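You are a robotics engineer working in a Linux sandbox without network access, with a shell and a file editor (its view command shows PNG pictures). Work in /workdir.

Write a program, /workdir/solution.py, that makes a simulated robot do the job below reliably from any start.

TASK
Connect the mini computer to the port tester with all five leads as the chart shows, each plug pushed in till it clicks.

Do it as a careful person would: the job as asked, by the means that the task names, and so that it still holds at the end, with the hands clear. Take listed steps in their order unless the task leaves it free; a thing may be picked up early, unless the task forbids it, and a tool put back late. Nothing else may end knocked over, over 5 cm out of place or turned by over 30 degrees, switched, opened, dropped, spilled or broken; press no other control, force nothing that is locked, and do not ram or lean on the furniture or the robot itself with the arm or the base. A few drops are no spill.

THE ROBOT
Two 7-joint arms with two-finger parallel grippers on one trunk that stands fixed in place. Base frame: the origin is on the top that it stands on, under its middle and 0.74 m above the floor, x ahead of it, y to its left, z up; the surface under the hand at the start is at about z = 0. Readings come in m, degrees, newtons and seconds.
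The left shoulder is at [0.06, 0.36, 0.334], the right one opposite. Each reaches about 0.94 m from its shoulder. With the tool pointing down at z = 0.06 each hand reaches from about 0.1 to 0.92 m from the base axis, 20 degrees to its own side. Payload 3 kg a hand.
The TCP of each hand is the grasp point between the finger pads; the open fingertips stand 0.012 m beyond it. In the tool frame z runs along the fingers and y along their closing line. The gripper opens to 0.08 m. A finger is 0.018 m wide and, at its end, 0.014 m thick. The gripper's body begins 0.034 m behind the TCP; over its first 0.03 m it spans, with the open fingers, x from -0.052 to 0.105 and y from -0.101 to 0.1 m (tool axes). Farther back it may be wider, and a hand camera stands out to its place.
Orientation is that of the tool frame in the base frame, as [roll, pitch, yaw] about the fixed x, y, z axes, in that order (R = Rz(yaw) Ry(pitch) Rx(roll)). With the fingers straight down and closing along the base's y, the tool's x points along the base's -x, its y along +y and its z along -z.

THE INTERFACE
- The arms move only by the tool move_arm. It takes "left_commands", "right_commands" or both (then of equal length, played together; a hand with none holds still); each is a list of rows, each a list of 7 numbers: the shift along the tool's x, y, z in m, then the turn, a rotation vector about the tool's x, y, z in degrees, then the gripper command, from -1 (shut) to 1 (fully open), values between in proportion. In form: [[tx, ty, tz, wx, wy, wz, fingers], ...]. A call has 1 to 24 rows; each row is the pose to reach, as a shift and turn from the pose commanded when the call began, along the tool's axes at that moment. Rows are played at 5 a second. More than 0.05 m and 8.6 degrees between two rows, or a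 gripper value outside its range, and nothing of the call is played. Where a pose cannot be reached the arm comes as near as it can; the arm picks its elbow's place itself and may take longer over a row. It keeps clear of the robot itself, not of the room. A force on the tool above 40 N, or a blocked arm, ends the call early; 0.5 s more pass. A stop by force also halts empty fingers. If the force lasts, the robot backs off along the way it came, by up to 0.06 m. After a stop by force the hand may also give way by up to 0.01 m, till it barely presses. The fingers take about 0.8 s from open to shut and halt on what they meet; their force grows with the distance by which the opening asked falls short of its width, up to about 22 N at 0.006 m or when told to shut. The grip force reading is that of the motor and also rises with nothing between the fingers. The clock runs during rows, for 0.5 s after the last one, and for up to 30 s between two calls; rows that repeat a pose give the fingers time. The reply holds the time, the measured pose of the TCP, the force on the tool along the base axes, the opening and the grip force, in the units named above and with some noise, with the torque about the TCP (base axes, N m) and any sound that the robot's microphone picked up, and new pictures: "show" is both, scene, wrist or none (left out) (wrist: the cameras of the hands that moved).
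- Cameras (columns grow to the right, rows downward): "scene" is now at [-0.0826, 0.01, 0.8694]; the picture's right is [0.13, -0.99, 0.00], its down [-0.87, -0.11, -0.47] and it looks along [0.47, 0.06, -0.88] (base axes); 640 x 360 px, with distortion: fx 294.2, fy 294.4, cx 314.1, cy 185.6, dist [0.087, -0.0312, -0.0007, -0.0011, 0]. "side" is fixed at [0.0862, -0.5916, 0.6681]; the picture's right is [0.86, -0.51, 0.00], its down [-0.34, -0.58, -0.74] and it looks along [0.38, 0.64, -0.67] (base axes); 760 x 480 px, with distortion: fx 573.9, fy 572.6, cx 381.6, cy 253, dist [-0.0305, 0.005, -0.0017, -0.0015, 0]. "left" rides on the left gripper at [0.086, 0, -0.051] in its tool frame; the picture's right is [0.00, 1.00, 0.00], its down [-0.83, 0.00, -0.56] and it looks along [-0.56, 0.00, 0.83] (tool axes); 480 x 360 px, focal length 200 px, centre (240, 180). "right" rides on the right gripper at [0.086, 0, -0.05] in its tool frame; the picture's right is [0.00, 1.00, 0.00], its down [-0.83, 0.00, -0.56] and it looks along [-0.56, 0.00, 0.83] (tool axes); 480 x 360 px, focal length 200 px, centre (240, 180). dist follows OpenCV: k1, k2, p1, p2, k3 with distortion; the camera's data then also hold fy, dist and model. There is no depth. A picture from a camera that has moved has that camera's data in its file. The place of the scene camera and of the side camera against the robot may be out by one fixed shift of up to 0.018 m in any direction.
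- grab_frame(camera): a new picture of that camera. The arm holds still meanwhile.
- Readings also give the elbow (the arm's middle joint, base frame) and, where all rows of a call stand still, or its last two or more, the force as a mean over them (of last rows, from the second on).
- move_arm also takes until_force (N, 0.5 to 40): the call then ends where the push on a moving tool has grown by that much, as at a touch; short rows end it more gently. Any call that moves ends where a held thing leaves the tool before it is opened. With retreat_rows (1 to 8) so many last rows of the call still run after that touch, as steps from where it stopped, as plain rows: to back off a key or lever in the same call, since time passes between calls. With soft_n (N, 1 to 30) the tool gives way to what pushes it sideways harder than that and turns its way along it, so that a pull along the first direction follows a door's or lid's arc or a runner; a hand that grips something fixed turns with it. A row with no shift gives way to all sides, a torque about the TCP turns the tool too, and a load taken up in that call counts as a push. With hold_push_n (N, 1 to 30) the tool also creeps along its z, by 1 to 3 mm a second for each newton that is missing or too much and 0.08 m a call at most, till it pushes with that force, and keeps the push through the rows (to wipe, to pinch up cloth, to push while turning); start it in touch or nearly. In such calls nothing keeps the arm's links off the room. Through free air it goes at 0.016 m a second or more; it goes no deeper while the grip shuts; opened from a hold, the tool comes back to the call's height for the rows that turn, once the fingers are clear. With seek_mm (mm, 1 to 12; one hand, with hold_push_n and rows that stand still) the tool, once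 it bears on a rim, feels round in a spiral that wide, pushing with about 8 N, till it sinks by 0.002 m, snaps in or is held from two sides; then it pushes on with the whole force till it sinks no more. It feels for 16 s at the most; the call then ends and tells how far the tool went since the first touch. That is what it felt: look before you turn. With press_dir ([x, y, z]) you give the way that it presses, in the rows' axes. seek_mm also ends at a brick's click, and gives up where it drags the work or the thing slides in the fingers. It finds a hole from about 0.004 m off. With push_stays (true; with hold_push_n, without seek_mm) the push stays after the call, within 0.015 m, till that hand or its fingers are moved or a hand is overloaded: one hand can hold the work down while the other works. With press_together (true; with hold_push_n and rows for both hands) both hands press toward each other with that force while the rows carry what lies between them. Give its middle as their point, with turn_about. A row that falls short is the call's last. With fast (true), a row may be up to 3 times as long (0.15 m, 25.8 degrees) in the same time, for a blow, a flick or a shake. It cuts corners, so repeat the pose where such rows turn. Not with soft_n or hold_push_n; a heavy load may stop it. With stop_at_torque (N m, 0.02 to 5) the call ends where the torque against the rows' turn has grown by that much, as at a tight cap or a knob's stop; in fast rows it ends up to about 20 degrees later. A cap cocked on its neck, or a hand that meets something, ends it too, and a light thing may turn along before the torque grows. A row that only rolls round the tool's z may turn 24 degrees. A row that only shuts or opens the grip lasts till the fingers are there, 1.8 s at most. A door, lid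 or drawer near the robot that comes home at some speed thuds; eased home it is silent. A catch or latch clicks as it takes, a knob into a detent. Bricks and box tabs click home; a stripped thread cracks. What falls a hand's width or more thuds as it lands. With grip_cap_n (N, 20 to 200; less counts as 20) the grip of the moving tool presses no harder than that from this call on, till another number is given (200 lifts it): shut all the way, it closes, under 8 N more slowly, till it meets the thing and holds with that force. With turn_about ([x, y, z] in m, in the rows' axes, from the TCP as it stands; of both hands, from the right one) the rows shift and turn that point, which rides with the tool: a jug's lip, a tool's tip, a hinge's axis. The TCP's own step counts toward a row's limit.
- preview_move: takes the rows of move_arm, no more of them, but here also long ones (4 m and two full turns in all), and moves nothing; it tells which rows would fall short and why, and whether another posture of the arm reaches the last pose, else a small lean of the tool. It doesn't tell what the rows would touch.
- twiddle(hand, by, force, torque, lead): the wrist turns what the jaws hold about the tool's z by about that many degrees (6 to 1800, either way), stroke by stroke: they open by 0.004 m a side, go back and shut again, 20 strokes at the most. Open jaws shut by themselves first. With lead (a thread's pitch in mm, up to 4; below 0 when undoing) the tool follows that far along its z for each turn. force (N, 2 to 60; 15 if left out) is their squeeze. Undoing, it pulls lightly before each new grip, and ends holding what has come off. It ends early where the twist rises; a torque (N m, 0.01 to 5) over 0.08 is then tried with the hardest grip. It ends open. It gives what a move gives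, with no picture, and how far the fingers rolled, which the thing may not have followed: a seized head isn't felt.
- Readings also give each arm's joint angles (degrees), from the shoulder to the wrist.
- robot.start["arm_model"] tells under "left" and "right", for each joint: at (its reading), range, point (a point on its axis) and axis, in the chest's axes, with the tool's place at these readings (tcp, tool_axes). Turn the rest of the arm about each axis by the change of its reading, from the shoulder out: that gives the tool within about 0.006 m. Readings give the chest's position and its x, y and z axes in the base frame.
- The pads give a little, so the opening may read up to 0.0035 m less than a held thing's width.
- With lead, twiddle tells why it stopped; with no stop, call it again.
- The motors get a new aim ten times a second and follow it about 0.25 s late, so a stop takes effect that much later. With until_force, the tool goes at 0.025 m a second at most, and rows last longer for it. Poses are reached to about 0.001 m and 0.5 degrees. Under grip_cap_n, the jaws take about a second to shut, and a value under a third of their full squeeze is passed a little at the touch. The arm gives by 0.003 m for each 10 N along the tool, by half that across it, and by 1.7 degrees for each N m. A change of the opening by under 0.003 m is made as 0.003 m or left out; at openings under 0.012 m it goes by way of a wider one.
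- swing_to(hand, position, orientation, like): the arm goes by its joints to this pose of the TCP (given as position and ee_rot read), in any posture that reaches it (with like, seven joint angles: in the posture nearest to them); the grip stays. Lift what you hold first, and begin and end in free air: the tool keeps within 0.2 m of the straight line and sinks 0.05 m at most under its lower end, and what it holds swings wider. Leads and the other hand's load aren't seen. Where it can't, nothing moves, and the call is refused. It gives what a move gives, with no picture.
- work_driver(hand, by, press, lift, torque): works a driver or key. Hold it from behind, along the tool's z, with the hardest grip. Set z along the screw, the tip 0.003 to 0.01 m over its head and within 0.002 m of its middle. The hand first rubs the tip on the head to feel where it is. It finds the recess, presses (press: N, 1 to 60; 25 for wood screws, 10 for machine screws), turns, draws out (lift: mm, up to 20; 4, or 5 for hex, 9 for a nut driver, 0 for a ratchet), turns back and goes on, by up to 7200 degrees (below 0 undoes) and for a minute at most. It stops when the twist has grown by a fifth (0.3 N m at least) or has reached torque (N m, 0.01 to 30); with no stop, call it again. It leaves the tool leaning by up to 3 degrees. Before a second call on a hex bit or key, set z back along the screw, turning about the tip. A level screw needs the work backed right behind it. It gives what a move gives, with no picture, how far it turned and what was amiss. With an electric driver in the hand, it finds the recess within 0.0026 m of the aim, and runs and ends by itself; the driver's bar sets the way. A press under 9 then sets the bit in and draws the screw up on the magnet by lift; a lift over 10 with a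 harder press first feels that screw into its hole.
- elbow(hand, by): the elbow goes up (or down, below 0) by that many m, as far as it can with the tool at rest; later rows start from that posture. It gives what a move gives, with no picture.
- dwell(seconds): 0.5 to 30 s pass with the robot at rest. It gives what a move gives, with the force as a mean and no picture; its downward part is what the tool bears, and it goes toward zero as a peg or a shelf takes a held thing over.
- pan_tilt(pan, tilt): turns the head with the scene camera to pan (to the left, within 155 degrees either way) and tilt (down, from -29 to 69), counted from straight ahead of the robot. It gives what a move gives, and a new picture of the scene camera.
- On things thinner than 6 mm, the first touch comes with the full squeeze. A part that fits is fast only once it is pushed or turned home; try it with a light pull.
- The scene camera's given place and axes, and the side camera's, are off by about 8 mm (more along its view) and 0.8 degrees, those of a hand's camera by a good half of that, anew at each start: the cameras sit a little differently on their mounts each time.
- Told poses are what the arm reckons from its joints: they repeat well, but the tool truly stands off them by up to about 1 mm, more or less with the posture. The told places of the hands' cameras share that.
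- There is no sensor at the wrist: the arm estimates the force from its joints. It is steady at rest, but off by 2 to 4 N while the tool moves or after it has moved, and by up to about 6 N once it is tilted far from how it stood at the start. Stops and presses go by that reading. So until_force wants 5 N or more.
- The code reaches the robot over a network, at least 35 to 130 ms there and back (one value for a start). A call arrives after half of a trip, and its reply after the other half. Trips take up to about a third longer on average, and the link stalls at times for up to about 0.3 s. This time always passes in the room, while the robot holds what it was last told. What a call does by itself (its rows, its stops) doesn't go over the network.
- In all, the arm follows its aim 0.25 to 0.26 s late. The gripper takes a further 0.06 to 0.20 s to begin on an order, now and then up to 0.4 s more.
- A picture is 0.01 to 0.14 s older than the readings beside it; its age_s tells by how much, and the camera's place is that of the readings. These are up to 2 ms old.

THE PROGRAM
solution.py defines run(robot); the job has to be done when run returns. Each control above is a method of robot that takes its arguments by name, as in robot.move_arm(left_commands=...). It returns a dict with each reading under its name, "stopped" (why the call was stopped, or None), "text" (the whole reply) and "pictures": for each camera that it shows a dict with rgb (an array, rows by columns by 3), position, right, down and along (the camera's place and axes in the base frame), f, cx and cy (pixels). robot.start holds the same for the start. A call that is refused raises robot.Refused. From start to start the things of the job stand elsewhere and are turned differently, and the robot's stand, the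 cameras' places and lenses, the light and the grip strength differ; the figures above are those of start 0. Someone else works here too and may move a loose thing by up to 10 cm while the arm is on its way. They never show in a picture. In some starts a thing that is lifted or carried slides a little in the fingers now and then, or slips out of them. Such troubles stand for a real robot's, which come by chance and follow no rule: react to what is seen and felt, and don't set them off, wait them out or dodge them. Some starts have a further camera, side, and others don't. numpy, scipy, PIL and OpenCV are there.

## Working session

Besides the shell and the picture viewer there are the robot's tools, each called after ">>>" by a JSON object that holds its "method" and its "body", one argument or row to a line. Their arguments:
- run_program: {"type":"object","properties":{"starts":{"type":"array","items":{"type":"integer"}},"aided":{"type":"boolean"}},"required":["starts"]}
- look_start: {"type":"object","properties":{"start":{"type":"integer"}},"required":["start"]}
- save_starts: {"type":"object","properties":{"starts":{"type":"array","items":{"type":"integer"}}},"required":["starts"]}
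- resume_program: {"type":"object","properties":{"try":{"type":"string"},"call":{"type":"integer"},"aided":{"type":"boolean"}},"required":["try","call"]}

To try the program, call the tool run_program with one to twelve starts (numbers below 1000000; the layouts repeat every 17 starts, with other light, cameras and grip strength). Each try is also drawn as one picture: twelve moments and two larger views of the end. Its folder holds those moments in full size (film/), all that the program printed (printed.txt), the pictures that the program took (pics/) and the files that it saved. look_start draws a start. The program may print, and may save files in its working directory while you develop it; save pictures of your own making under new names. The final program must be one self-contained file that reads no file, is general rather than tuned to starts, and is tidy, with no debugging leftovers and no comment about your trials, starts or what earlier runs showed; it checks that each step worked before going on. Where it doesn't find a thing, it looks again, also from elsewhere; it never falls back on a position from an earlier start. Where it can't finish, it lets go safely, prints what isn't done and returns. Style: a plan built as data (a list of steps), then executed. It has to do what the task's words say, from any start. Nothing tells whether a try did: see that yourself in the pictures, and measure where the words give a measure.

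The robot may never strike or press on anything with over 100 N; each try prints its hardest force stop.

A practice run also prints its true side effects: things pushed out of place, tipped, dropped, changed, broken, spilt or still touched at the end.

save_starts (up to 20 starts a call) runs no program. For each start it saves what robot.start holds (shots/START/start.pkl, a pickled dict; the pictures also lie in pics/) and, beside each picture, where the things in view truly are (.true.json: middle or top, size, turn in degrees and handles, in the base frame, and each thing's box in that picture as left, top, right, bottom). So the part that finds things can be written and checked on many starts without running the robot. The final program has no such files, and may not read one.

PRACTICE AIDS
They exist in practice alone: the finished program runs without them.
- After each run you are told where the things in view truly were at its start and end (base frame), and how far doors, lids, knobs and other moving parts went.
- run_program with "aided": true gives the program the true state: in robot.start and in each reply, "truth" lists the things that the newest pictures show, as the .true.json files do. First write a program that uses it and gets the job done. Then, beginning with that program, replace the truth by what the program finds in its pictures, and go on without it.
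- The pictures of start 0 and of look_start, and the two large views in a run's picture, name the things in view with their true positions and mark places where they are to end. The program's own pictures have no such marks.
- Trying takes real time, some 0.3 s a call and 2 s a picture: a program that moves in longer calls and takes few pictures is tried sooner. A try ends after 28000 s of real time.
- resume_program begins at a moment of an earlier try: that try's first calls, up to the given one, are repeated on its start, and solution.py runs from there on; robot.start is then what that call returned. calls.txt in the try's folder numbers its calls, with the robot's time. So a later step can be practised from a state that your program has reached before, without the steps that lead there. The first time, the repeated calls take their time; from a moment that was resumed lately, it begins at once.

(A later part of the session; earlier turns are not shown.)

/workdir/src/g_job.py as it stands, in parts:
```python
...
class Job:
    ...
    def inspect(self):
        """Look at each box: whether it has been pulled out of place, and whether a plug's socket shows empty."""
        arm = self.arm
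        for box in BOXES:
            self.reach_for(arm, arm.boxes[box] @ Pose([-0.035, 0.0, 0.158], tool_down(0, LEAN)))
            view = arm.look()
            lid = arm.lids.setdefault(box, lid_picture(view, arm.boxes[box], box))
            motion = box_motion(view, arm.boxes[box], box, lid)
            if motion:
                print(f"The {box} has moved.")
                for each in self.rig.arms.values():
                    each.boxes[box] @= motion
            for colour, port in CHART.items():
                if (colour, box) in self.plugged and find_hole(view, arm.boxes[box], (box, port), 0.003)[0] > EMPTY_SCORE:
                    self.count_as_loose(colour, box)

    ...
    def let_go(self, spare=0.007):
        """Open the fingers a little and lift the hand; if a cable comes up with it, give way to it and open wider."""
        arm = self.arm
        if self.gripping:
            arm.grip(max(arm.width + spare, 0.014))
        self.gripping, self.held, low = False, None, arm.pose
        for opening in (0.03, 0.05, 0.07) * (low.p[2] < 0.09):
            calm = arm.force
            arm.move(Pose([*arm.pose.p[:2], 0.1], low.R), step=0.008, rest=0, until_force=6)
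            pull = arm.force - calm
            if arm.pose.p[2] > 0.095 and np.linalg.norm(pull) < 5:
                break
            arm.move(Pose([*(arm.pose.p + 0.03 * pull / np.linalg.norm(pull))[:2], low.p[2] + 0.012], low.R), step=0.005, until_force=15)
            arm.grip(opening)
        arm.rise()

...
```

```bash
cd /workdir && cat src/e_arm.py src/f_plan.py
```

```text
# ---------------------------------------------------------------- the arms

WRIST_LENGTH = 0.21
PUSH = 28
OPEN_SPACE = np.array([0.36, 0.0])


class Arm:
    """One arm with its gripper and its hand camera."""

    def __init__(self, rig, hand):
        self.rig, self.hand, self.side = rig, hand, SIDE[hand]
        self.opening = 0.08
        self.mount = np.zeros(6)
        self.boxes, self.lids = None, {}
        self.parked = False
        self.shoulder = np.array(rig.robot.start["arm_model"][hand]["point"][0]) + rig.reply["chest position"]

    def reading(self, name):
        return self.rig.reply[f"{self.hand}_{name}"]

    @property
    def pose(self):
        return Pose(self.reading("position"), Rotation.from_euler("xyz", self.reading("ee_rot"), degrees=True).as_matrix())

    @property
    def width(self):
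        return self.reading("gripper_width")

    @property
    def force(self):
        return np.array(self.reading("contact_force"))

    def joints(self, positions, axes):
        """For tool poses: the arm's bearing, its stretch to the wrist, and the last joint's angle."""
        flange = positions - WRIST_LENGTH * axes[..., 2] - self.shoulder
        bearing = np.degrees(np.angle(flat(flange)))
        heading = np.degrees(np.angle(flat(axes[..., 1]))) - 90
        return bearing, np.hypot(abs(flat(flange)) - 0.088, flange[..., 2]), wrap(self.side * (heading - bearing) + 45) - 45

    def reach(self, positions, axes):
        """For each tool pose, about how far it lies within the arm's reach (below 0: outside)."""
        _, stretch, twist = self.joints(positions, axes)
        from_mast = abs(flat(positions - WRIST_LENGTH * axes[..., 2])) - 0.16
        return np.min([stretch - 0.275, 0.69 - stretch, (150 - abs(twist + 45)) / 1000, from_mast], 0)

    def row(self, start, pose):
        step = start.inverse() @ pose
        fingers = np.clip(self.opening / 0.04 - 1, -1, 1)
        return [float(v) for v in (*step.p, *Rotation.from_matrix(step.R).as_rotvec(degrees=True), fingers)]

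    def play(self, rows, **options):
        self.parked = False
        return self.rig.call("move_arm", **{f"{self.hand}_commands": rows}, **options)

    def move(self, *goals, step=0.04, rest=2, **options):
        """Go through the goals in straight lines; returns why the arm stopped early, or None."""
        path, here = [], self.pose
        for goal in goals:
            leg = here.inverse() @ goal
            spin = Rotation.from_matrix(leg.R).as_rotvec()
            count = int(np.ceil(max(0.5, np.linalg.norm(leg.p) / step, np.degrees(np.linalg.norm(spin)) / 8)))
            path += [here.nudged(np.r_[leg.p, spin] * k / count) for k in range(1, count + 1)]
            here = goal
        path += [here] * rest
        for part in np.array_split(np.arange(len(path)), -(-len(path) // 24)):
            start = self.pose
            stopped = self.play([self.row(start, path[i]) for i in part], **options)["stopped"]
            if stopped:
                return stopped
            if self.off(path[part[-1]]) > 0.006:
                return "the pose is out of reach"
        return None

    def off(self, goal):
        """How far the tool is from a pose, a degree counting as a millimetre."""
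        pose = self.pose
        return max(np.linalg.norm(pose.p - goal.p), angle_between(pose.R, goal.R) / 1000)

    def go(self, *goals, **options):
        stopped = self.move(*goals, **options)
        if stopped:
            raise Setback(f"the {self.hand} arm stopped: {stopped}")

    def swing(self, pose):
        """Go to a pose in free air by the joints, to a posture with the elbow up and the wrist unflipped."""
        self.parked = False
        bearing, stretch, twist = self.joints(pose.p, pose.R)
        lift, bend = np.interp(stretch, [0.2, 0.42, 0.7], [-25, 10, 65]), np.interp(stretch, [0.2, 0.42, 0.7], [170, 135, 35])
        like = [float(v) for v in (-self.side * bearing, lift, 0, bend, 0, 45, twist)]
        angles = Rotation.from_matrix(pose.R).as_euler("xyz", degrees=True)
        reply = self.rig.call("swing_to", hand=self.hand, position=pose.p.tolist(), orientation=angles.tolist(), like=like)
        if reply["stopped"] or self.off(pose) > 0.01:
            raise Setback(f"the {self.hand} arm stopped: {reply['stopped']}")

    def rise(self, height=TRAVEL_HEIGHT):
        pose = self.pose
        if pose.p[2] < height - 0.005:
            self.move(Pose([*pose.p[:2], height], pose.R), rest=0)

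    def lift_elbow(self):
        """Bring the elbow back over the arm if it has sunk to one side."""
        if abs(self.reading("joint angles")[2]) > 20:
            self.rig.call("elbow", hand=self.hand, by=0.2)

    def travel(self, goal):
        """Go to a pose above the work, with the other arm out of the way."""
        self.rig.arms[OTHER[self.hand]].park()
        self.rise()
        self.lift_elbow()
        twists = [self.joints(pose.p, pose.R)[2] for pose in (self.pose, goal)]
        if self.parked or abs(twists[1] - twists[0]) > 120 or self.move(goal):
            self.rise(0.2)
            for share in (0.0, 0.3, 0.6):
                with suppress(Setback):
                    self.swing(Pose([*(goal.p[:2] + share * (OPEN_SPACE - goal.p[:2])), max(goal.p[2], 0.2)], goal.R))
                    break
            else:
                raise Setback(f"the {self.hand} arm found no way")
            self.go(goal)
        self.lift_elbow()

    def grip(self, opening):
        self.opening = opening
        self.play([self.row(self.pose, self.pose)] * 2)

    def press(self, frame, motions=(), **options):
        """Push steadily along a frame's x axis, rocking the hand by each small motion of that frame, and ease off."""
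        pose = self.pose
        course = [np.zeros(6)] * 5 + [share * np.array(motion) for motion in motions for share in (0.4, 0.8, 1, 1, 1, 0.5, 0)]
        rows = [self.row(pose, frame.nudged(motion) @ frame.inverse() @ pose) for motion in course]
        direction = (pose.R.T @ frame.R[:, 0]).tolist()
        self.play(rows, hold_push_n=PUSH, press_dir=direction, **options)
        if self.force @ frame.R[:, 0] < -PUSH / 3:
            self.play(rows[:5], hold_push_n=3, press_dir=direction)

    def learn_offset(self, leftwards):
        """Trust the touch over the camera: a socket lay this much further left than it was seen."""
        step = np.clip(0.6 * leftwards, -0.001, 0.001)
        self.boxes = {name: box.shifted(step * box.R[:, 1]) for name, box in self.boxes.items()}
        self.mount[0] += step

    def look(self):
        return View.of(self.rig.call("grab_frame", camera=self.hand)["pictures"][self.hand]).remounted(self.mount)

    def park(self):
        if not self.parked:
            self.rise(0.22)
            self.swing(Pose([self.shoulder[0] + 0.3, self.shoulder[1] + 0.04 * self.side, 0.55], tool_down()))
            self.parked = True


class Rig:
    """The robot, its newest readings, and how often it has heard a plug click in or pop out."""

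    def __init__(self, robot):
        self.robot, self.reply, self.clicks, self.pops = robot, dict(robot.start), 0, 0
        self.arms = {hand: Arm(self, hand) for hand in HANDS}

    def call(self, control, **arguments):
        try:
            reply = getattr(self.robot, control)(**arguments)
        except self.robot.Refused as refusal:
            raise Setback(f"{control} was refused: {refusal}")
        self.reply.update(reply)
        heard = reply.get("heard") or ""
        self.clicks += heard.count("snap") + heard.count("click")
        self.pops += heard.count("pop")
        return reply


# ---------------------------------------------------------------- planning

Step = namedtuple("Step", "action details", defaults=[{}])
Option = namedtuple("Option", "cost way spot steps")
NO_OPTION = Option(np.inf, None, None, [])

SPARE_ROOM = 0.008
LEAD_REACH, LOOP_REACH = 0.42, 0.37
PINCH_OPENING = 0.016
LOOSE_CABLE_WEIGHT = 0.3


def box_for(plug, scene, plugged):
    """The box that a plug belongs in: the one that its lead still lacks, or else the one on its side."""
    free = [name for name in BOXES if (plug.colour, name) not in plugged]
    if len(free) == 1:
        return free[0]
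    mates = [other for other in scene.plugs if other.colour == plug.colour and other is not plug and other.sure]
    leftwards = plug.place.imag - mates[0].place.imag if mates else plug.way.imag
    return "computer" if leftwards > 0 else "tester"


def hidden_plug(scene, plugged, dice):
    """A guess at a plug that is not seen: at a place where its cable runs among the other leads."""
    colours = [colour for colour, name in product(CHART, BOXES) if (colour, name) not in plugged and len(scene.cables[colour])]
    if not colours:
        raise Setback("no loose lead is in sight")
    colour = colours[dice.integers(len(colours))]
    spots = dice.choice(scene.cables[colour], 12)
    company = sum((abs(cable - spots[:, None]) < 0.03).sum(1) for other, cable in scene.cables.items() if other != colour)
    return Plug(colour, Pose(raised(spots[company.argmax()], KINDS[colour].height / 2), np.eye(3)))


def cable_course(cable, spots):
    """The middle, direction and length of the piece of a cable that lies around each of these spots."""
    around = abs(cable - spots[:, None]) < 0.012
    middles = around @ cable / around.sum(1)
    spread = ((cable - middles[:, None]) ** 2 * around).sum(1) / around.sum(1)
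    return middles, np.exp(0.5j * np.angle(spread)), np.sqrt(12 * abs(spread))


class Planner:
    """Plans the next steps for one plug: connect it, or first make it fit to be gripped.

    Every option has a cost in metres of hindrance that it leaves; what was tried before costs more."""

    def __init__(self, job, scene, plug, box):
        self.scene, self.plug, self.box, self.dice = scene, plug, box, job.dice
        self.arm, self.attempts = job.rig.arms[BOXES[box]["hand"]], job.attempts[plug.colour, box]
        self.other_arm = job.rig.arms[OTHER[self.arm.hand]]
        self.room, self.panel = Room(self.arm.boxes, job.plugged), panel_of(self.arm.boxes)
        self.anchors = {colour: [flat(frame.apply(SOCKETS[name, CHART[colour]] - [0.04, 0, 0]))
                                 for name, frame in self.arm.boxes.items() if (colour, name) in job.plugged] for colour in CHART}
        parts = [(cable, colour, CABLE_THICKNESS) for colour, cable in scene.cables.items()]
        parts += [(other.points, other.colour, other.kind.height if other.sure else CABLE_THICKNESS) for other in scene.plugs]
        self.places = np.concatenate([part[0] for part in parts])
        self.leads, self.heights = (np.concatenate([np.full(len(part[0]), part[i]) for part in parts]) for i in (1, 2))
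        self.on_plug = self.heights > CABLE_THICKNESS
        self.foreign = (self.leads != plug.colour) | (abs(self.places - plug.place) > 0.04)
        self.stubborn = self.on_plug | np.isin(self.leads, [colour for colour, _ in job.plugged])
        self.here = np.array([plug.place]), np.array([plug.way])

    def urgency(self):
        """Plugs close in front of the boxes go first, before plugged leads cover them; troublesome ones wait."""
        x, y, _ = self.panel.local(self.plug.pose.p)
        hampered = self.confinement(*self.here, 0.0) + self.crowding(*self.here, self.places[self.foreign], 0.0) > 0
        trouble = sum(2 if option.way == "connect" else 1 if hampered else 0.4 for option in self.attempts) // 6
        return trouble + (not self.plug.sure), not self.plug.sure, abs(y) > 0.27, -x

    def plan(self):
        """The cheapest option; a plug whose place is only guessed can just be towed."""
        options = [self.connection() if self.plug.score else NO_OPTION]
        ways = [(self.shift, 0.002), (self.sweep, 0.004)] * bool(self.plug.score) + [(self.tow, 0.005)]
        for arm, extra in ((self.arm, 0.0), (self.other_arm, 0.003)):
            for way, base in ways:
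                if base + extra < min(option.cost for option in options):
                    option = way(arm)
                    options.append(option._replace(cost=option.cost + base + extra))
        return min(options, key=lambda option: option.cost)

    # -------- what is in the way

    def uniform(self, low, high, count):
        return self.dice.uniform(low, high, count)

    def weariness(self, way, spots):
        earlier = np.array([option.spot for option in self.attempts if option.way == way], complex)
        return 0.002 * len(earlier) + 0.005 * (abs(np.subtract.outer(spots, earlier)) < 0.012).sum(-1) ** 2

    def crowding(self, places, ways, others, spare, weights=1.0, former=None):
        """How far the others reach into the fingers' room if the plug lay at these places, pointing these ways.

        With `former`, the others' present places, none of them can get to the plug's other side."""
        kind = self.plug.kind
        local = (others - places[:, None]) / ways[:, None] - (kind.body / 2 - GRASP_SETBACK + 0.001)
        sides = np.sign(local.imag)
        if former is not None:
            beside = ((former - self.plug.place) / self.plug.way).imag
            sides = np.where(abs(beside) > kind.width / 2, np.sign(beside), sides)
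        depth = spare + np.minimum(kind.width / 2 + LEAST_GAP + FINGER_THICKNESS + 0.001 - sides * local.imag,
                                   FINGER_WIDTH / 2 + 0.002 - abs(local.real))
        return sum((depth * weights * (sides == side)).max(1, initial=0) for side in (1, -1))

    def confinement(self, places, ways, spare):
        """How far the room or the arm's limits rule out gripping the plug there and turning it to its socket."""
        grasp = grasp_pose(self.plug.kind, places, ways)
        twist = abs(wrap(self.arm.side * np.degrees(np.angle(ways)) + 55)) - 115
        return np.clip([0.005 + spare - self.room.clearance(*grasp), spare - self.arm.reach(*grasp), twist / 1000], 0, None).sum(0)

    def hindrance(self, places, ways, chosen, spare, moved=None):
        """What a plug lying there would have against it; loose cables count less, as it can be lifted over them."""
        weights = np.where(self.stubborn[chosen], 1.0, LOOSE_CABLE_WEIGHT)
        others, former = (self.places[chosen], None) if moved is None else (moved, self.places[chosen])
        return self.crowding(places, ways, others, spare, weights, former) + self.confinement(places, ways, spare)

    def clutter(self, places, chosen, moved=None):
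        """A cost for each other lead that would lie close to the plug at these places."""
        close = abs((self.places[chosen] if moved is None else moved) - places[:, None]) < 0.03
        return 0.002 * sum(close[:, self.leads[chosen] == colour].any(1) for colour in CHART if colour != self.plug.colour)

    def landing_room(self, spots, headings, leans, opening, chosen):
        """How far the fingertips would be from the chosen places when set down on each of the spots."""
        local = (self.places[chosen] - spots[:, None]) / towards(headings)[:, None]
        leans = np.radians(np.broadcast_to(leans, spots.shape))[:, None]
        slope, heights = np.tan(abs(leans)) + 1e-6, self.heights[chosen]
        ahead = local.real * np.where(leans < 0, -1, 1) + FINGER_WIDTH / 2 * np.cos(leans)
        lengthwise = np.maximum(ahead - np.minimum(FINGER_WIDTH, heights / slope), -ahead - heights * slope)
        return np.maximum(lengthwise, abs(local.imag) - FINGER_THICKNESS - opening / 2).min(1, initial=1)

    def passable(self, arm, starts, shifts, axes):
        """Whether the hand can come down at each start and move along the mat by each shift."""
        fine = arm.reach(on_mat(starts, axes) + 0.1 * UP, axes) > 0
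        for part in (0.0, 0.25, 0.6, 1.0):
            positions = on_mat(starts[fine] + part * shifts[fine], axes[fine])
            fine[fine] = (self.room.clearance(positions, axes[fine]) > 0.003) & (arm.reach(positions, axes[fine]) > 0)
        return fine

    def resting_place(self, arm, grip, least):
        """The cost and the pose of a free place, at least so far off, where a hand with this grip can lay the plug."""
        plug, count = self.plug, 1200
        places = plug.place + self.uniform(least, 0.13, count) * towards(self.uniform(0, 360, count))
        along_cable = places - (plug.place - 0.12 * plug.way)
        bends = self.uniform(-30, 30, count)
        ways = along_cable / abs(along_cable) * towards(bends)
        turns = turn("z", np.degrees(np.angle(ways)))
        tool = raised(places, plug.kind.height / 2) + turns @ grip.p, turns @ grip.R
        others = np.flatnonzero(self.leads != plug.colour)[::2]
        cost = self.hindrance(places, ways, others, 0.014) + self.clutter(places, others)
        cost += 0.015 * abs(places - plug.place) + abs(bends) / 30000 + 0.1 * np.maximum(0.1 - abs(along_cable), 0)
        cost += 0.1 * np.maximum(0.025 - abs(self.places[self.on_plug & self.foreign] - places[:, None]).min(1, initial=1), 0)
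        cost += sum(np.maximum(abs(places - anchor) - LEAD_REACH, 0) for anchor in self.anchors[plug.colour])
        cost += (self.room.clearance(*tool) < 0.006) | (arm.reach(*tool) < 0) | (self.panel.local(tool[0])[:, 0] > -0.04)
        cost += abs(np.angle(ways / plug.way, deg=True)) > 60
        best = cost.argmin()
        return cost[best], Pose(raised(places[best], plug.kind.height / 2), turns[best])

    # -------- the options

    def connection(self):
        """Grip the plug right down on the mat and push it into its socket."""
        if self.confinement(*self.here, 0.0)[0] > 0:
            return NO_OPTION
        crowding = {gap: self.crowding(*self.here, self.places[self.foreign], gap - LEAST_GAP)[0]
                    for gap in np.linspace(MOST_GAP, LEAST_GAP, 6)}
        gap = min(crowding, key=crowding.get)
        pose = Pose(*grasp_pose(self.plug.kind, self.plug.place, self.plug.way))
        _, rest = self.resting_place(self.arm, self.plug.pose.inverse() @ pose, 0.0)
        return Option(crowding[gap] + 0.012 * (crowding[gap] > 0) + self.weariness("connect", self.plug.place),
                      "connect", self.plug.place,
                      [Step("lower", dict(arm=self.arm, pose=pose, opening=self.plug.kind.width + 2 * gap)),
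                       Step("take_hold", dict(plug=self.plug, rest=rest)), Step("bring_to_socket", dict(box=self.box)),
                       Step("push_home", dict(box=self.box)), Step("let_go")])

    def shift(self, arm):
        """Grip the plug's upper half, above the cables that lie beside it, and lay it on a free place."""
        plug, kind, options = self.plug, self.plug.kind, [NO_OPTION]
        local = (self.places - plug.place) / plug.way
        on_top = abs(local.imag) < kind.width / 2 - 0.002
        in_the_way = np.flatnonzero(self.foreign & (self.on_plug | on_top))
        for along, heading, gap in product((0.0, -0.008, 0.008), (0, 180), (0.005, LEAST_GAP)):
            spot, heading = np.array([plug.place + along * plug.way]), np.array([plug.pose.heading + heading])
            axes, opening = tool_down(heading), kind.width + 2 * gap
            if self.landing_room(spot, heading, 0.0, opening, in_the_way) > 0.0005 and self.passable(arm, spot, 0 * spot, axes):
                pose = Pose(on_mat(spot, axes)[0] + CABLE_THICKNESS * UP, axes[0])
                cost, rest = self.resting_place(arm, plug.pose.inverse() @ pose, 0.015)
                options.append(Option(cost + 0.1 * abs(along) + 0.2 * (0.005 - gap) + self.weariness("shift", plug.place),
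                                      "shift", plug.place,
                                      [Step("lower", dict(arm=arm, pose=pose, opening=opening)),
                                       Step("take_hold", dict(plug=plug, rest=rest)), Step("put_down")]))
                if len(options) > 2:
                    break
        return min(options, key=lambda option: option.cost)

    def strokes(self, arm, near):
        """Random strokes of the shut fingers, upright or leaning back, that can start on the bare mat."""
        count = 5000
        distances = abs(self.places[near] - self.plug.place)
        chances = (distances < 0.17) / (0.02 + distances)
        contacts = self.dice.choice(self.places[near], count, p=chances / chances.sum())
        pushes = self.panel.heading + 180 + self.uniform(-1, 1, count) * self.dice.choice([35, 180], count)
        leans = self.dice.choice([0.0, 0.0, 20.0, -32.0], count)
        headings = pushes + 180 * (leans > 0) + 90 * self.dice.integers(4, size=count) * (leans == 0)
        askew = wrap(2 * (headings - self.panel.heading)) / 2
        headings -= askew * (abs(askew) < self.dice.choice([0, 35], count))
        run_up = self.uniform(0.006, 0.03, count)
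        starts, shifts = contacts - run_up * towards(pushes), (run_up + self.uniform(0.005, 0.1, count)) * towards(pushes)
        axes, landing = tool_down(headings, leans), self.landing_room(starts, headings, leans, 0.0, near)
        keep = landing > -0.001
        keep[keep] = self.passable(arm, starts[keep], shifts[keep], axes[keep])
        return starts[keep], shifts[keep], axes[keep], landing[keep]

    def sweep(self, arm):
        """Push the plug's lead, or what lies against it, aside with the shut fingers."""
        plug = self.plug
        near = np.flatnonzero(abs(self.places - plug.place) < 0.28)[::2]
        starts, shifts, axes, landing = self.strokes(arm, near)
        if not len(starts):
            return NO_OPTION
        places, leads, foreign, on_plug = self.places[near], self.leads[near], self.foreign[near], self.on_plug[near]
        ways = (shifts / abs(shifts))[:, None]
        local = (places - starts[:, None]) / ways
        depth = (abs(shifts)[:, None] + 0.01 - local.real).clip(0) * ((abs(local.imag) < 0.012) & (local.real > 0))
        after = np.tile(np.r_[places, plug.place + plug.way * np.array([0.015, -0.015])], (len(starts), 1))
        glancing, strain = np.zeros(len(starts), bool), np.zeros(len(starts))
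        for colour in np.unique(leads):
            own = np.r_[leads == colour, [colour == plug.colour] * 2]
            lead, hits = places[leads == colour], depth[:, leads == colour]
            contact, push = hits.argmax(1), hits.max(1)
            glancing |= (push > 0) & (abs((cable_course(lead, lead)[1][contact] / ways[:, 0]).imag) < 0.65)
            after[:, own] += ways * push[:, None] * np.clip(1.25 - abs(after[:, own] - lead[contact, None]) / 0.14, 0, 1)
            if len(self.anchors[colour]) == len(BOXES):
                loop = sum(abs(starts + shifts - anchor) for anchor in self.anchors[colour])
                strain += (push > 0) * (0.003 + (loop > LOOP_REACH))
        after, (front, rear) = after[:, :-2], after[:, -2:].T

        cost = self.hindrance((front + rear) / 2, (front - rear) / abs(front - rear), near[foreign], SPARE_ROOM, after[:, foreign])
        cost += 0.05 * (cost >= 0.8 * self.hindrance(*self.here, near[foreign], SPARE_ROOM))
        cost += strain + self.clutter((front + rear) / 2, near[foreign], after[:, foreign])
        cost += 0.02 * abs(shifts) + 300 * np.maximum(0.007 - landing, 0) ** 2 + 0.02 * glancing + self.weariness("sweep", starts)
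        on_nose = on_plug & ~foreign & (((places - plug.place) / plug.way).real > 0)
        cost += 0.004 * (depth[:, on_plug] > 0).any(1) + 0.008 * (depth[:, on_nose] > 0).any(1)
        cost += 0.04 * abs(after - places)[:, on_plug & foreign].max(1, initial=0)
        best = cost.argmin()
        return Option(cost[best], "sweep", starts[best],
                      [Step("lower", dict(arm=arm, pose=Pose(on_mat(starts[best], axes[best]), axes[best]), opening=0.0)),
                       Step("touch_mat"), Step("drag", dict(shift=shifts[best])), Step("let_go")])

    def tow(self, arm):
        """Pinch the plug's cable and pull the plug along by it."""
        plug, cable, count = self.plug, self.scene.cables[self.plug.colour], 1500
        usable = (abs(cable - plug.place) > 0.045) & (abs(cable - plug.place) < 0.24)
        for anchor in self.anchors[plug.colour]:
            usable &= abs(cable - anchor) > 0.1
        if not usable.any():
            return NO_OPTION
        starts, course, length = cable_course(cable, self.dice.choice(cable[usable], count))
        headings = np.degrees(np.angle(course)) + 180 * self.dice.integers(2, size=count) + self.uniform(-20, 20, count)
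        axes = tool_down(headings)
        back = (starts - plug.place) / abs(starts - plug.place)
        shifts = self.uniform(0.03, 0.18, count) * back * towards(self.uniform(-30, 30, count))
        landing = self.landing_room(starts, headings, 0.0, PINCH_OPENING, np.flatnonzero((self.leads != plug.colour) | self.on_plug)[::2])
        keep = (landing > 0.002) & (length > 0.017)
        for anchor in self.anchors[plug.colour]:
            keep &= abs(starts + shifts - anchor) + abs(starts - plug.place) < LEAD_REACH + 0.04
        keep[keep] = self.passable(arm, starts[keep], shifts[keep], axes[keep])
        if not keep.any():
            return NO_OPTION
        starts, shifts, axes, landing = starts[keep], shifts[keep], axes[keep], landing[keep]

        ways = (plug.place - starts - shifts) / abs(plug.place - starts - shifts)
        ends, others = starts + shifts + ways * abs(starts - plug.place), np.flatnonzero(self.leads != plug.colour)[::2]
        cost = self.hindrance(ends, ways, others, SPARE_ROOM) + self.clutter(ends, others)
        cost += sum(0.3 * self.clutter(plug.place + part * (ends - plug.place), others) for part in (0.4, 0.7))
        cost += 0.02 * (abs(shifts) + abs(starts - plug.place)) + np.maximum(0.006 - landing, 0) + self.weariness("tow", starts)
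        best = cost.argmin()
        return Option(cost[best], "tow", starts[best],
                      [Step("lower", dict(arm=arm, pose=Pose(on_mat(starts[best], axes[best]), axes[best]), opening=PINCH_OPENING)),
                       Step("touch_mat"), Step("pinch"), Step("drag", dict(shift=shifts[best])), Step("let_go", dict(spare=0.022))])
```

```bash
cd /workdir && cat dev/watch.py dev/x_main.py dev/b1.py dev/mkres.py dev/x_res.py dev/dry.py dev/lg.py; ls runs
```

```text
# ---- development watchdog
import time as _time, pickle as _pickle
class Budget(BaseException): pass
class Watch:
    def __init__(s, robot, calls, secs):
        s._r, s._calls, s._secs, s._t0, s._n = robot, calls, secs, _time.time(), 0
        s.start, s.Refused = robot.start, robot.Refused
        s.log = []; s.spent = {}
    def __getattr__(s, name):
        f = getattr(s._r, name)
        def g(**kw):
            s._n += 1
            if s._n > s._calls or _time.time() - s._t0 > s._secs: raise Budget()
            t = _time.time()
            try: r = f(**kw)
            finally:
                e = s.spent.setdefault(name, [0, 0.0]); e[0] += 1; e[1] += _time.time() - t
            s.log.append((s._n, name, kw, {k: ({c: {a: b for a, b in p.items() if a != 'rgb'} for c, p in v.items()} if k == 'pictures' else v) for k, v in r.items() if k != 'text' or name == 'preview_move'}))
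            return r
        return g
    def done(s):
        _pickle.dump(s.log, open('log.pkl', 'wb'))
        print('real %.0f s' % (_time.time() - s._t0), {k: (v[0], round(v[1])) for k, v in s.spent.items()})

_run = run
_plan = Planner.plan
_dump = []
def _plan2(self):
    o = _plan(self); other = self.other_arm
    d = dict(n=_W._n, plug=(self.plug.colour, self.plug.pose.p, self.plug.pose.heading, self.plug.score), box=self.box, h=o.cost, way=o.way, plugged=set(_J.plugged),
             cables=self.scene.cables, plugs=[(p.colour, p.pose.p, p.pose.heading, p.score) for p in self.scene.plugs], panel=self.panel.p,
             steps=[(s.action, {k: (v.p, v.R) if isinstance(v, Pose) else v.hand if isinstance(v, Arm) else v for k, v in s.details.items() if k != 'plug'}) for s in o.steps])
    _dump.append(d)
    print('#%d c%d %s>%s %s h%d s%.2f %s %.3f %s' % (len(_dump) - 1, _W._n, self.plug.colour, self.box[0], (self.plug.pose.p[:2] * 1000).round(), self.plug.pose.heading, self.plug.score, o.way, o.cost,
          'other' if o.steps and o.steps[0].details['arm'] is other else ''))
    return o
Planner.plan = _plan2
_sinit = Setback.__init__
def _sinit2(self, text):
    _sinit(self, text)
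    if _dump: _dump[-1].setdefault('end', text)
    _notes.append((_W._n, text))
Setback.__init__ = _sinit2
_notes = []
_init = Job.__init__
def _init2(self, robot):
    global _J
    _J = self; _init(self, robot)
Job.__init__ = _init2
_again = Job.push_again
def _again2(self, colour, box):
    p = self.arm.pose.p; c = self.rig.clicks; _again(self, colour, box)
    print('again c%d %s>%s' % (_W._n, colour, box[0]), ((self.arm.pose.p - p) * 1000).round(1), self.arm.reading('contact_force'), self.rig.clicks - c)
Job.push_again = _again2
_motion = box_motion
def box_motion(view, box, name, lid):
    m = _motion(view, box, name, lid)
    sc = cv2.matchTemplate(lid_picture(view, box @ m if m else box, name, 2), lid, cv2.TM_CCOEFF_NORMED).max()
    print('  look c%d %s lid %.2f' % (_W._n, name[0], sc), m and ((m.p * 1000).round(1), round(m.heading, 1)), ' '.join('%.2f' % find_hole(view, box @ m if m else box, (name, p), 0.003)[0] for p in CHART.values()))
    return m
def run(robot):
    global _W
    _W = Watch(robot, CALLS, SECS)
    try: _run(_W)
    except Budget: print('BUDGET', sorted(_J.plugged))
    finally:
        _W.done()
        _pickle.dump(dict(rounds=_dump, notes=_notes, cal={h: (a.mount, {n: (b.p, b.R) for n, b in (a.boxes or {}).items()}) for h, a in _J.rig.arms.items()}), open('info.pkl', 'wb'))
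CALLS, SECS = 900, 3600
def _run(robot):
    job = restore(robot, CAL, [('white','computer'),('green','tester'),('black','computer'),('blue','computer'),('blue','tester'),('red','computer'),('black','tester')], 'right')
    arm = job.arm; arm.opening = 0.0
    arm.move(arm.pose.shifted([-0.088, 0.034, 0]), step=0.008, rest=0, until_force=8)
    job.let_go()
    job.inspect()
    # push again with ease
    job.to_push = [('blue','computer')]; job.execute(job.steps_for_connected_plug())
    # drag the computer by a plug
    job.to_push = [('black','computer')]; st = job.steps_for_connected_plug(); job.execute(st[:1]); job.shut_fingers()
    arm.move(arm.pose.shifted([-0.02, 0.012, 0]), step=0.002); job.let_go()
    job.inspect()
    job.to_push = [('black','computer'), ('white','computer')]
    while job.to_push:
        try: job.execute(job.steps_for_connected_plug())
        except Setback as e: print(e); job.free_the_hand()
        job.inspect()
        if _W._n > 110: break
# usage: mkres.py RUN body.py  -> solution.py with CAL of RUN and the body's _run
import sys,pickle,glob,numpy as np
cal=pickle.load(open(sys.argv[1]+'/info.pkl','rb'))['cal']
cal={h:(m.tolist(),{n:(p.tolist(),R.tolist()) for n,(p,R) in b.items()}) for h,(m,b) in cal.items()}
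res=open('/workdir/dev/x_res.py').read(); res=res[res.index('def restore('):]
src=''.join(open(f).read() for f in sorted(glob.glob('/workdir/src/*.py'))+['/workdir/dev/watch.py','/workdir/dev/x_main.py'])
open('/workdir/solution.py','w').write(src+res+'\nCAL = %r\n'%cal+open(sys.argv[2]).read())

_run = run
_plan = Planner.plan
_dump = []
def _plan2(self):
    o = _plan(self); other = self.other_arm
    d = dict(n=_W._n, plug=(self.plug.colour, self.plug.pose.p, self.plug.pose.heading, self.plug.score), box=self.box, h=o.cost, way=o.way, plugged=set(_J.plugged),
             cables=self.scene.cables, plugs=[(p.colour, p.pose.p, p.pose.heading, p.score) for p in self.scene.plugs], panel=self.panel.p,
             steps=[(s.action, {k: (v.p, v.R) if isinstance(v, Pose) else v.hand if isinstance(v, Arm) else v for k, v in s.details.items() if k != 'plug'}) for s in o.steps])
    _dump.append(d)
    print('#%d c%d %s>%s %s h%d s%.2f %s %.3f %s' % (len(_dump) - 1, _W._n, self.plug.colour, self.box[0], (self.plug.pose.p[:2] * 1000).round(), self.plug.pose.heading, self.plug.score, o.way, o.cost,
          'other' if o.steps and o.steps[0].details['arm'] is other else ''))
    return o
Planner.plan = _plan2
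_sinit = Setback.__init__
def _sinit2(self, text):
    _sinit(self, text)
    if _dump: _dump[-1].setdefault('end', text)
    _notes.append((_W._n, text))
Setback.__init__ = _sinit2
_notes = []
_init = Job.__init__
def _init2(self, robot):
    global _J
    _J = self; _init(self, robot)
Job.__init__ = _init2
_again = Job.push_again
def _again2(self, colour, box):
    p = self.arm.pose.p; c = self.rig.clicks; _again(self, colour, box)
    print('again c%d %s>%s' % (_W._n, colour, box[0]), ((self.arm.pose.p - p) * 1000).round(1), self.arm.reading('contact_force'), self.rig.clicks - c)
Job.push_again = _again2
_motion = box_motion
def box_motion(view, box, name, lid):
    m = _motion(view, box, name, lid)
    sc = cv2.matchTemplate(lid_picture(view, box @ m if m else box, name, 2), lid, cv2.TM_CCOEFF_NORMED).max()
    print('  look c%d %s lid %.2f' % (_W._n, name[0], sc), m and ((m.p * 1000).round(1), round(m.heading, 1)), ' '.join('%.2f' % find_hole(view, box @ m if m else box, (name, p), 0.003)[0] for p in CHART.values()))
    return m
def run(robot):
    global _W
    _W = Watch(robot, CALLS, SECS)
    try: _run(_W)
    except Budget: print('BUDGET', sorted(_J.plugged))
    finally:
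        _W.done()
        _pickle.dump(dict(rounds=_dump, notes=_notes, cal={h: (a.mount, {n: (b.p, b.R) for n, b in (a.boxes or {}).items()}) for h, a in _J.rig.arms.items()}), open('info.pkl', 'wb'))
CALLS, SECS = 900, 3600

def restore(robot, cal, plugged, hand):
    robot.start["arm_model"] = {h: dict(point=[[0.06, 0.36 * SIDE[h], 0.0]]) for h in HANDS}
    robot.start.setdefault("chest position", [0, 0, 0.334])
    job = Job(robot); job.plugged = list(plugged); job.rig.clicks = len(plugged)
    for h, (mount, boxes) in cal.items():
        job.rig.arms[h].mount = np.array(mount); job.rig.arms[h].boxes = {n: Pose(p, np.array(R)) for n, (p, R) in boxes.items()}
    job.arm = job.rig.arms[hand]; job.rig.arms[OTHER[hand]].parked = True
    return job
import sys
__name__='x'
exec(open('/workdir/dev/t12.py').read().split("if sys.argv[0]")[0])
class Fake:
    class Refused(Exception): pass
    def __init__(s):
        s.start=pickle.load(open('/workdir/shots/5/start.pkl','rb')); s.r=dict(s.start); s.n=0
    def get(s,h): return Pose(s.r[h+'_position'],Rotation.from_euler('xyz',s.r[h+'_ee_rot'],degrees=True).as_matrix())
    def put(s,h,p): s.r[h+'_position']=p.p.tolist(); s.r[h+'_ee_rot']=Rotation.from_matrix(p.R).as_euler('xyz',degrees=True).tolist()
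    def move_arm(s,**k):
        h='left' if 'left_commands' in k else 'right'; rows=np.array(k[h+'_commands']); assert 1<=len(rows)<=24
        d=np.diff(np.vstack([np.zeros(7),rows]),axis=0); assert np.linalg.norm(d[:,:3],axis=1).max()<0.05
        p=s.get(h).nudged(np.r_[rows[-1,:3],np.radians(rows[-1,3:6])]); st=None
        low=on_mat(0j,p.R)[2]
        if p.p[2]<low: p.p[2]=low; st='touch'
        s.put(h,p); s.r[h+'_gripper_width']=max((rows[-1,6]+1)*0.04,s.w); s.n+=1
        return dict(s.r,stopped=st,heard='snap' if 'seek_mm' in k and s.n%3==0 else '')
    def elbow(s,**k): return dict(s.r,stopped=None)
    def swing_to(s,hand,position,orientation,like): s.r[hand+'_position']=position; s.r[hand+'_ee_rot']=orientation; return dict(s.r,stopped=None)
for i,r,vs,boxes,plugged,truth in scenes('/workdir/runs/008_start5',[0,1,7,12,18,21]):
    f=Fake(); job=Job(f)
    for a in job.rig.arms.values(): a.boxes=boxes
    job.plugged=list(plugged); sc=Scene(vs,boxes,plugged)
    plug=[p for p in sc.plugs if p.colour==r['plug'][0] and abs(p.place-flat(r['plug'][1]))<0.03][0]; f.w=plug.kind.width-0.001
    arm=job.rig.arms[BOXES[r['box']]['hand']]; pl=Planner(job,sc,plug,r['box']); print(pl.urgency(),pl.plan().way,Planner(job,sc,hidden_plug(sc,plugged,job.dice),r['box']).plan().way)
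    for o in (pl.connection(),pl.shift(arm),pl.sweep(arm),pl.tow(arm)):
        try: job.execute(o.steps); print(i,o.way,'ok',f.n)
        except Setback as e: print(i,o.way,e); job.free_the_hand()
    job.plugged.append(('red','tester')); job.to_push=list(job.plugged); job.execute(job.steps_for_connected_plug()); job.finish()
import sys,pickle,numpy as np
L=pickle.load(open(sys.argv[1]+'/log.pkl','rb')); a,b=int(sys.argv[2]),int(sys.argv[3])
for n,name,kw,r in L:
    if not a<=n<=b: continue
    h='left' if 'left_commands' in kw or kw.get('hand')=='left' or kw.get('camera')=='left' else 'right'
    if name=='grab_frame': print(n,'pic',h); continue
    o={k:v for k,v in kw.items() if 'commands' not in k and k not in('hand','like','press_dir','orientation','position')}
    print(n,name[:5],h[0],len(kw.get(h+'_commands',[])),o,(np.array(r[h+'_position'])*1000).round(1),r[h+'_ee_rot'],'F',r[h+'_contact_force'],'w',r[h+'_gripper_width'],'t',r['clock'],r.get('heard',''),(r['stopped'] or '')[8:110],[v for k,v in r.items() if 'first touch' in k] or '', r[h+'_joint angles'] if len(sys.argv)>4 else '')
002_start0
003_start0
004_start0
005_start0
005_start14
005_start8
006_start17
006_start19
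006_start20
006_start23
006_start24
006_start25
006_start29
006_start31
007_start34
007_start36
007_start41
007_start42
007_start48
008_start1
008_start10
008_start15
008_start5
008_start7
008_start9
009_start51
009_start53
009_start54
009_start55
009_start57
009_start58
009_start59
009_start65
010_start62
010_start63
010_start64
010_start67
011_start63
012_start69
012_start73
012_start77
012_start83
013_start69
```

```bash
cd /workdir && python - <<'E'
s=open('src/g_job.py').read()
s=s.replace("""        for opening in (0.03, 0.05, 0.07) * (low.p[2] < 0.09):
            calm = arm.force
""","""        for opening in (0.03, 0.05, 0.07) if low.p[2] < 0.09 else ():
            calm = arm.force
""")
s=s.replace("""                for each in self.rig.arms.values():
                    each.boxes[box] @= motion
""","""                for each in self.rig.arms.values():
                    if each.boxes:
                        each.boxes[box] = each.boxes[box] @ motion
""")
open('src/g_job.py','w').write(s)
E
python dev/dry.py 2>&1 | tail -32; python dev/mkres.py runs/012_start69 dev/b1.py; python -m py_compile solution.py
```

```text
(0, False, np.False_, np.float64(0.08186983839727988)) sweep None
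0 None ok 0
0 None ok 0
0 sweep ok 10
0 None ok 10
(0, False, np.False_, np.float64(0.11413271751197127)) connect None
1 connect ok 12
1 shift ok 22
1 sweep ok 32
1 None ok 32
(0, False, np.False_, np.float64(0.10515702981486852)) shift tow
7 None ok 0
7 shift ok 10
7 sweep ok 20
7 None ok 20
(0, False, np.False_, np.float64(0.03782781101320109)) sweep tow
12 None ok 0
12 None ok 0
12 sweep ok 10
12 None ok 10
(0, False, np.True_, np.float64(0.13285073426067645)) sweep tow
18 connect ok 12
18 None ok 12
18 sweep ok 22
18 None ok 22
(0, False, np.True_, np.float64(0.2039027747104196)) sweep tow
21 None ok 0
21 None ok 0
21 sweep ok 10
21 tow ok 23
```

>>> {"method": "resume_program", "body": {
  "try": "012_start69",
  "call": 418,
  "aided": true
}}

```text
start 69: the program crashed; ended at 866 s after 55 calls; force stops 0; side effects: none; picture: runs/014_start69/film.png
truly, at the start (base frame, m): black lead middle [0.28, -0.074, 0.002]; black plug middle [0.275, 0.177, 0.006], turned 1.0 degrees; black plug middle [0.283, -0.326, 0.006], turned -179.0 degrees; blue lead middle [0.223, -0.111, 0.003]; blue plug middle [0.233, 0.148, 0.007], turned -2.0 degrees; blue plug middle [0.183, -0.369, 0.007], turned 174.0 degrees; white lead middle [0.357, -0.001, 0.002]; white plug middle [0.382, 0.262, 0.006], turned -6.0 degrees; white plug middle [0.33, -0.263, 0.006], turned 174.0 degrees; red lead middle [0.204, -0.093, 0.002]; red plug middle [0.154, 0.153, 0.005], turned 7.0 degrees; red plug middle [0.246, -0.339, 0.005], turned -176.0 degrees; green lead middle [0.328, 0.069, 0.002]; green plug middle [0.353, 0.328, 0.005], turned -6.0 degrees; green plug middle [0.3, -0.191, 0.005], turned 174.0 degrees; wiring chart middle [0.603, -0.017,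 0.158], turned -90.0 degrees
truly, at the end (base frame, m): black lead middle [0.251, 0.056, 0.009]; black plug middle [0.356, 0.227, 0.006], turned -62.0 degrees; black plug middle [0.377, -0.076, 0.03], turned -90.0 degrees; blue lead middle [0.261, 0.01, 0.015]; blue plug middle [0.38, 0.147, 0.03], turned -90.0 degrees; blue plug middle [0.38, -0.148, 0.03], turned -91.0 degrees; white lead middle [0.241, 0.022, 0.011]; white plug middle [0.376, 0.11, 0.03], turned -90.0 degrees; white plug middle [0.342, -0.048, 0.012], turned -110.0 degrees; red lead middle [0.24, -0.103, 0.005]; red plug middle [0.365, 0.085, 0.005], turned -65.0 degrees; red plug middle [0.248, -0.341, 0.005], turned -170.0 degrees; green lead middle [0.241, 0.055, 0.007]; green plug middle [0.284, 0.286, 0.005], turned -38.0 degrees; green plug middle [0.378, -0.112, 0.03], turned -91.0 degrees; mini computer middle [0.442, 0.111, 0.028], turned -90.0 degrees
  look c11 c lid 0.98 None 0.50 0.65 0.00 0.00 0.00
  look c13 t lid 0.99 None 0.52 0.00 0.98 0.98 0.00
again c20 blue>c [ 4.6  1.2 -0.1] [-2.3, 2.8, 0.3] 0
  look c34 c lid 0.88 None 0.97 0.65 0.00 0.98 0.91
The black plug has come out of the computer.
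The red plug has come out of the computer.
  look c36 t lid 0.98 None 0.52 0.00 0.98 0.98 0.00
again c43 white>c [ 2.  -0.1  0.2] [-1.3, -1.3, -0.9] 0
  look c48 c lid 0.94 (array([3., 0., 0.]), np.float64(0.5)) 0.97 0.62 0.00 0.00 0.00
The computer has moved.
  look c50 t lid 0.97 None 0.51 0.00 0.98 0.98 0.00
The black plug has come out of the computer.
real 177 s {'move_arm': (49, 169), 'grab_frame': (6, 5)}
Traceback (most recent call last):
  File "solution.py", line 1409, in run
    try: _run(_W)
         ~~~~^^^^
  File "solution.py", line 1439, in _run
    try: job.execute(job.steps_for_connected_plug())
         ~~~~~~~~~~~^^^^^^^^^^^^^^^^^^^^^^^^^^^^^^^^
  File "solution.py", line 1042, in execute
    getattr(self, step.action)(**step.details)
    ~~~~~~~~~~~~~~~~~~~~~~~~~~^^^^^^^^^^^^^^^^
  File "solution.py", line 1397, in _again2
    p = self.arm.pose.p; c = self.rig.clicks; _again(self, colour, box)
                                              ~~~~~~^^^^^^^^^^^^^^^^^^^
  File "solution.py", line 1247, in push_again
    return self.count_as_loose(colour, box)
           ~~~~~~~~~~~~~~~~~~~^^^^^^^^^^^^^
  File "solution.py", line 1127, in count_as_loose
    self.plugged.remove((colour, box))
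    ~~~~~~~~~~~~~~~~~~~^^^^^^^^^^^^^^^
ValueError: list.remove(x): x not in list
```

```bash
cd /workdir && python dev/lg.py runs/014_start69 1 55 | cut -c1-230; ls runs/014_start69/pics
```

```text
1 move_ r 12 {'until_force': 8} [202.2  84.3  14. ] [179.8, 0.1, 179.9] F [5.1, -0.8, 1.3] w 0.0 t 771.0  in row 11 (right hand): the force on the tool changed by as much as was asked; the commanded pose now   
2 move_ r 11 {'until_force': 6} [203.1  83.5  60.6] [179.9, 0.1, 179.8] F [5.1, -1.6, 1.5] w 0.0 t 773.8  in row 7 (right hand): the force on the tool changed by as much as was asked; the commanded pose now l  
3 move_ r 12 {'until_force': 15} [202.   55.2  26.7] [179.7, 0.2, -179.8] F [4.5, 1.5, 4.5] w 0.0 t 776.8    
4 move_ r 2 {} [201.5  54.   26.6] [179.8, 0.2, -179.8] F [2.3, -0.4, 1.7] w 0.0296 t 778.1    
5 move_ r 10 {'until_force': 6} [203.   53.5  68.4] [179.9, 0.2, 179.8] F [4.5, 0.7, 0.7] w 0.0296 t 780.8  in row 7 (right hand): the force on the tool changed by as much as was asked; the commanded pose now l  
6 move_ r 13 {'until_force': 15} [225.9  66.8  27. ] [179.8, 0.2, 180.0] F [1.9, -1.8, 0.9] w 0.03 t 783.9    
7 move_ r 2 {} [226.   66.9  26.6] [179.7, -0.1, -179.7] F [1.4, -0.2, 1.1] w 0.05 t 785.1    
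8 move_ r 10 {'until_force': 6} [225.7  66.7 100.7] [179.6, 0.0, 179.8] F [-1.1, 0.0, 2.7] w 0.05 t 788.6    
9 move_ r 1 {} [225.7  66.9 114.4] [179.6, 0.0, 179.8] F [1.5, -0.7, 3.5] w 0.05 t 789.5    
10 move_ r 6 {} [350.2 110.6 157.2] [-179.7, 12.3, -179.9] F [0.7, -0.6, 0.6] w 0.05 t 791.2    
11 pic right
12 move_ r 8 {} [ 350.2 -113.3  157.3] [180.0, 12.0, -180.0] F [-1.5, -0.4, 1.7] w 0.05 t 794.0    
13 pic right
14 move_ r 9 {} [360.4 146.7 115.7] [179.8, 11.9, -179.8] F [1.4, -1.1, -0.5] w 0.022 t 796.9    
15 move_ r 2 {} [361.1 146.   82.9] [-179.8, 11.8, -179.7] F [-1.0, 0.2, 0.8] w 0.022 t 797.8    
16 move_ r 8 {'until_force': 8} [361.  147.   51.8] [179.8, 11.9, -179.8] F [0.2, -1.0, -0.5] w 0.022 t 800.0    
17 move_ r 12 {'until_force': 6} [361.2 146.5  37.4] [179.9, 12.2, 179.8] F [0.4, -0.9, -0.4] w 0.022 t 803.0    
18 move_ r 2 {} [361.2 146.5  37.4] [179.9, 12.2, 179.8] F [0.5, -0.6, -0.5] w 0.0143 t 804.1    
19 move_ r 5 {'hold_push_n': 28} [365.9 147.8  37.4] [-179.8, 11.9, -179.9] F [-29.6, -5.2, 4.7] w 0.0143 t 805.6    
20 move_ r 5 {'hold_push_n': 3} [365.8 147.7  37.3] [179.8, 12.2, 179.9] F [-2.3, 2.8, 0.3] w 0.0141 t 807.2    
21 move_ r 2 {} [368.2 146.8  37.4] [-179.7, 12.1, 180.0] F [2.1, -1.7, 1.4] w 0.0211 t 808.4    
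22 move_ r 8 {'until_force': 6} [367.7 146.1 100.4] [-179.7, 12.1, -179.9] F [1.3, -0.3, 1.7] w 0.0211 t 811.4    
23 move_ r 1 {} [367.8 146.5 114.3] [-179.7, 12.0, -179.9] F [1.2, -1.5, -0.5] w 0.0211 t 812.1    
24 move_ r 3 {} [361.4 182.5 116. ] [179.8, 12.2, 180.0] F [1.0, -0.8, 1.1] w 0.0181 t 813.3    
25 move_ r 2 {} [360.7 182.9  83. ] [-180.0, 12.0, -180.0] F [0.4, -1.9, 0.8] w 0.0181 t 814.3    
26 move_ r 8 {'until_force': 8} [360.6 182.2  52.5] [-180.0, 12.0, -180.0] F [1.5, 0.8, 0.9] w 0.0181 t 816.4    
27 move_ r 12 {'until_force': 6} [360.7 182.4  39.6] [-180.0, 12.0, -180.0] F [-0.2, -1.1, 0.7] w 0.0181 t 819.4    
28 move_ r 2 {} [360.6 182.8  39.8] [-180.0, 12.1, -179.6] F [0.4, 1.2, 0.9] w 0.0101 t 820.5    
29 move_ r 14 {} [341.3 195.1  38.8] [180.0, 12.0, -179.7] F [2.3, -1.5, 0.9] w 0.0101 t 823.9 pop   
30 move_ r 2 {} [341.3 195.   38.8] [180.0, 12.0, -179.7] F [2.5, -1.3, 1.0] w 0.0169 t 825.0    
31 move_ r 8 {'until_force': 6} [341.3 194.1 100.2] [180.0, 12.0, -179.7] F [0.8, -2.4, -1.0] w 0.0169 t 828.0    
32 move_ r 1 {} [341.1 194.8 115.1] [180.0, 12.0, -179.7] F [0.4, -0.1, 1.2] w 0.0169 t 828.8    
33 move_ r 5 {} [349.8 110.4 157.9] [-179.9, 12.1, -179.9] F [0.9, -0.9, 0.4] w 0.0169 t 830.3    
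34 pic right
35 move_ r 8 {} [ 350.2 -113.7  157.1] [-179.9, 12.1, -179.9] F [-0.5, 1.8, 0.5] w 0.0169 t 833.1    
36 pic right
37 move_ r 8 {} [360.8 111.  116.4] [179.9, 11.8, -179.9] F [0.7, 0.2, 1.2] w 0.027 t 835.7    
38 move_ r 2 {} [361.  110.3  83.4] [179.8, 11.8, -179.9] F [1.7, -0.6, 1.2] w 0.027 t 836.7    
39 move_ r 8 {'until_force': 8} [361.5 110.5  52.8] [-180.0, 12.3, -179.9] F [0.4, 0.2, 1.2] w 0.027 t 838.8    
40 move_ r 12 {'until_force': 6} [361.2 110.4  38.7] [180.0, 12.2, -179.9] F [0.6, -1.5, 0.1] w 0.027 t 841.8    
41 move_ r 2 {} [361.3 110.9  39. ] [179.8, 11.8, -179.8] F [0.8, 1.7, 1.9] w 0.019 t 843.1    
42 move_ r 5 {'hold_push_n': 28} [363.3 110.4  39. ] [-179.4, 11.5, -179.7] F [-29.1, -8.8, 5.3] w 0.019 t 844.7    
43 move_ r 5 {'hold_push_n': 3} [363.2 110.3  38.9] [-179.8, 12.0, -179.8] F [-1.3, -1.3, -0.9] w 0.019 t 846.2    
44 move_ r 2 {} [364.4 111.1  38.8] [-179.8, 12.0, -179.8] F [-0.1, -2.0, 0.0] w 0.026 t 847.4    
45 move_ r 8 {'until_force': 6} [364.3 110.3 100.2] [-179.8, 12.0, -179.8] F [0.4, -0.9, 1.1] w 0.026 t 850.4    
46 move_ r 1 {} [363.9 110.2 114.2] [-179.8, 12.0, -179.8] F [0.1, 0.4, 0.1] w 0.026 t 851.2    
47 move_ r 4 {} [350.3 111.1 158.4] [-179.8, 12.0, -179.8] F [1.2, 0.0, 1.1] w 0.026 t 852.5    
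48 pic right
49 move_ r 8 {} [ 349.8 -113.6  156.5] [179.8, 12.1, -179.8] F [1.0, -0.8, 0.7] w 0.026 t 855.3    
50 pic right
51 move_ r 10 {} [364.1 182.3 115.2] [179.9, 12.1, -179.8] F [0.7, -0.9, 0.4] w 0.0181 t 858.3    
52 move_ r 2 {} [363.5 182.1  83.8] [179.7, 11.6, -179.3] F [0.1, -0.4, -0.7] w 0.0181 t 859.2    
53 move_ r 8 {'until_force': 8} [363.1 182.7  52.6] [-179.6, 12.3, -179.2] F [-0.4, -0.1, 0.8] w 0.0181 t 861.4    
54 move_ r 12 {'until_force': 6} [363.4 182.6  38.5] [-179.8, 11.8, -179.2] F [2.9, -1.2, 2.5] w 0.0181 t 864.4    
55 move_ r 2 {} [363.4 182.6  38.5] [-179.8, 11.8, -179.2] F [3.1, -1.2, 2.4] w 0.0 t 865.9    
482_right.json
482_right.png
484_right.json
484_right.png
506_right.json
506_right.png
508_right.json
508_right.png
521_right.json
521_right.png
523_right.json
523_right.png
```

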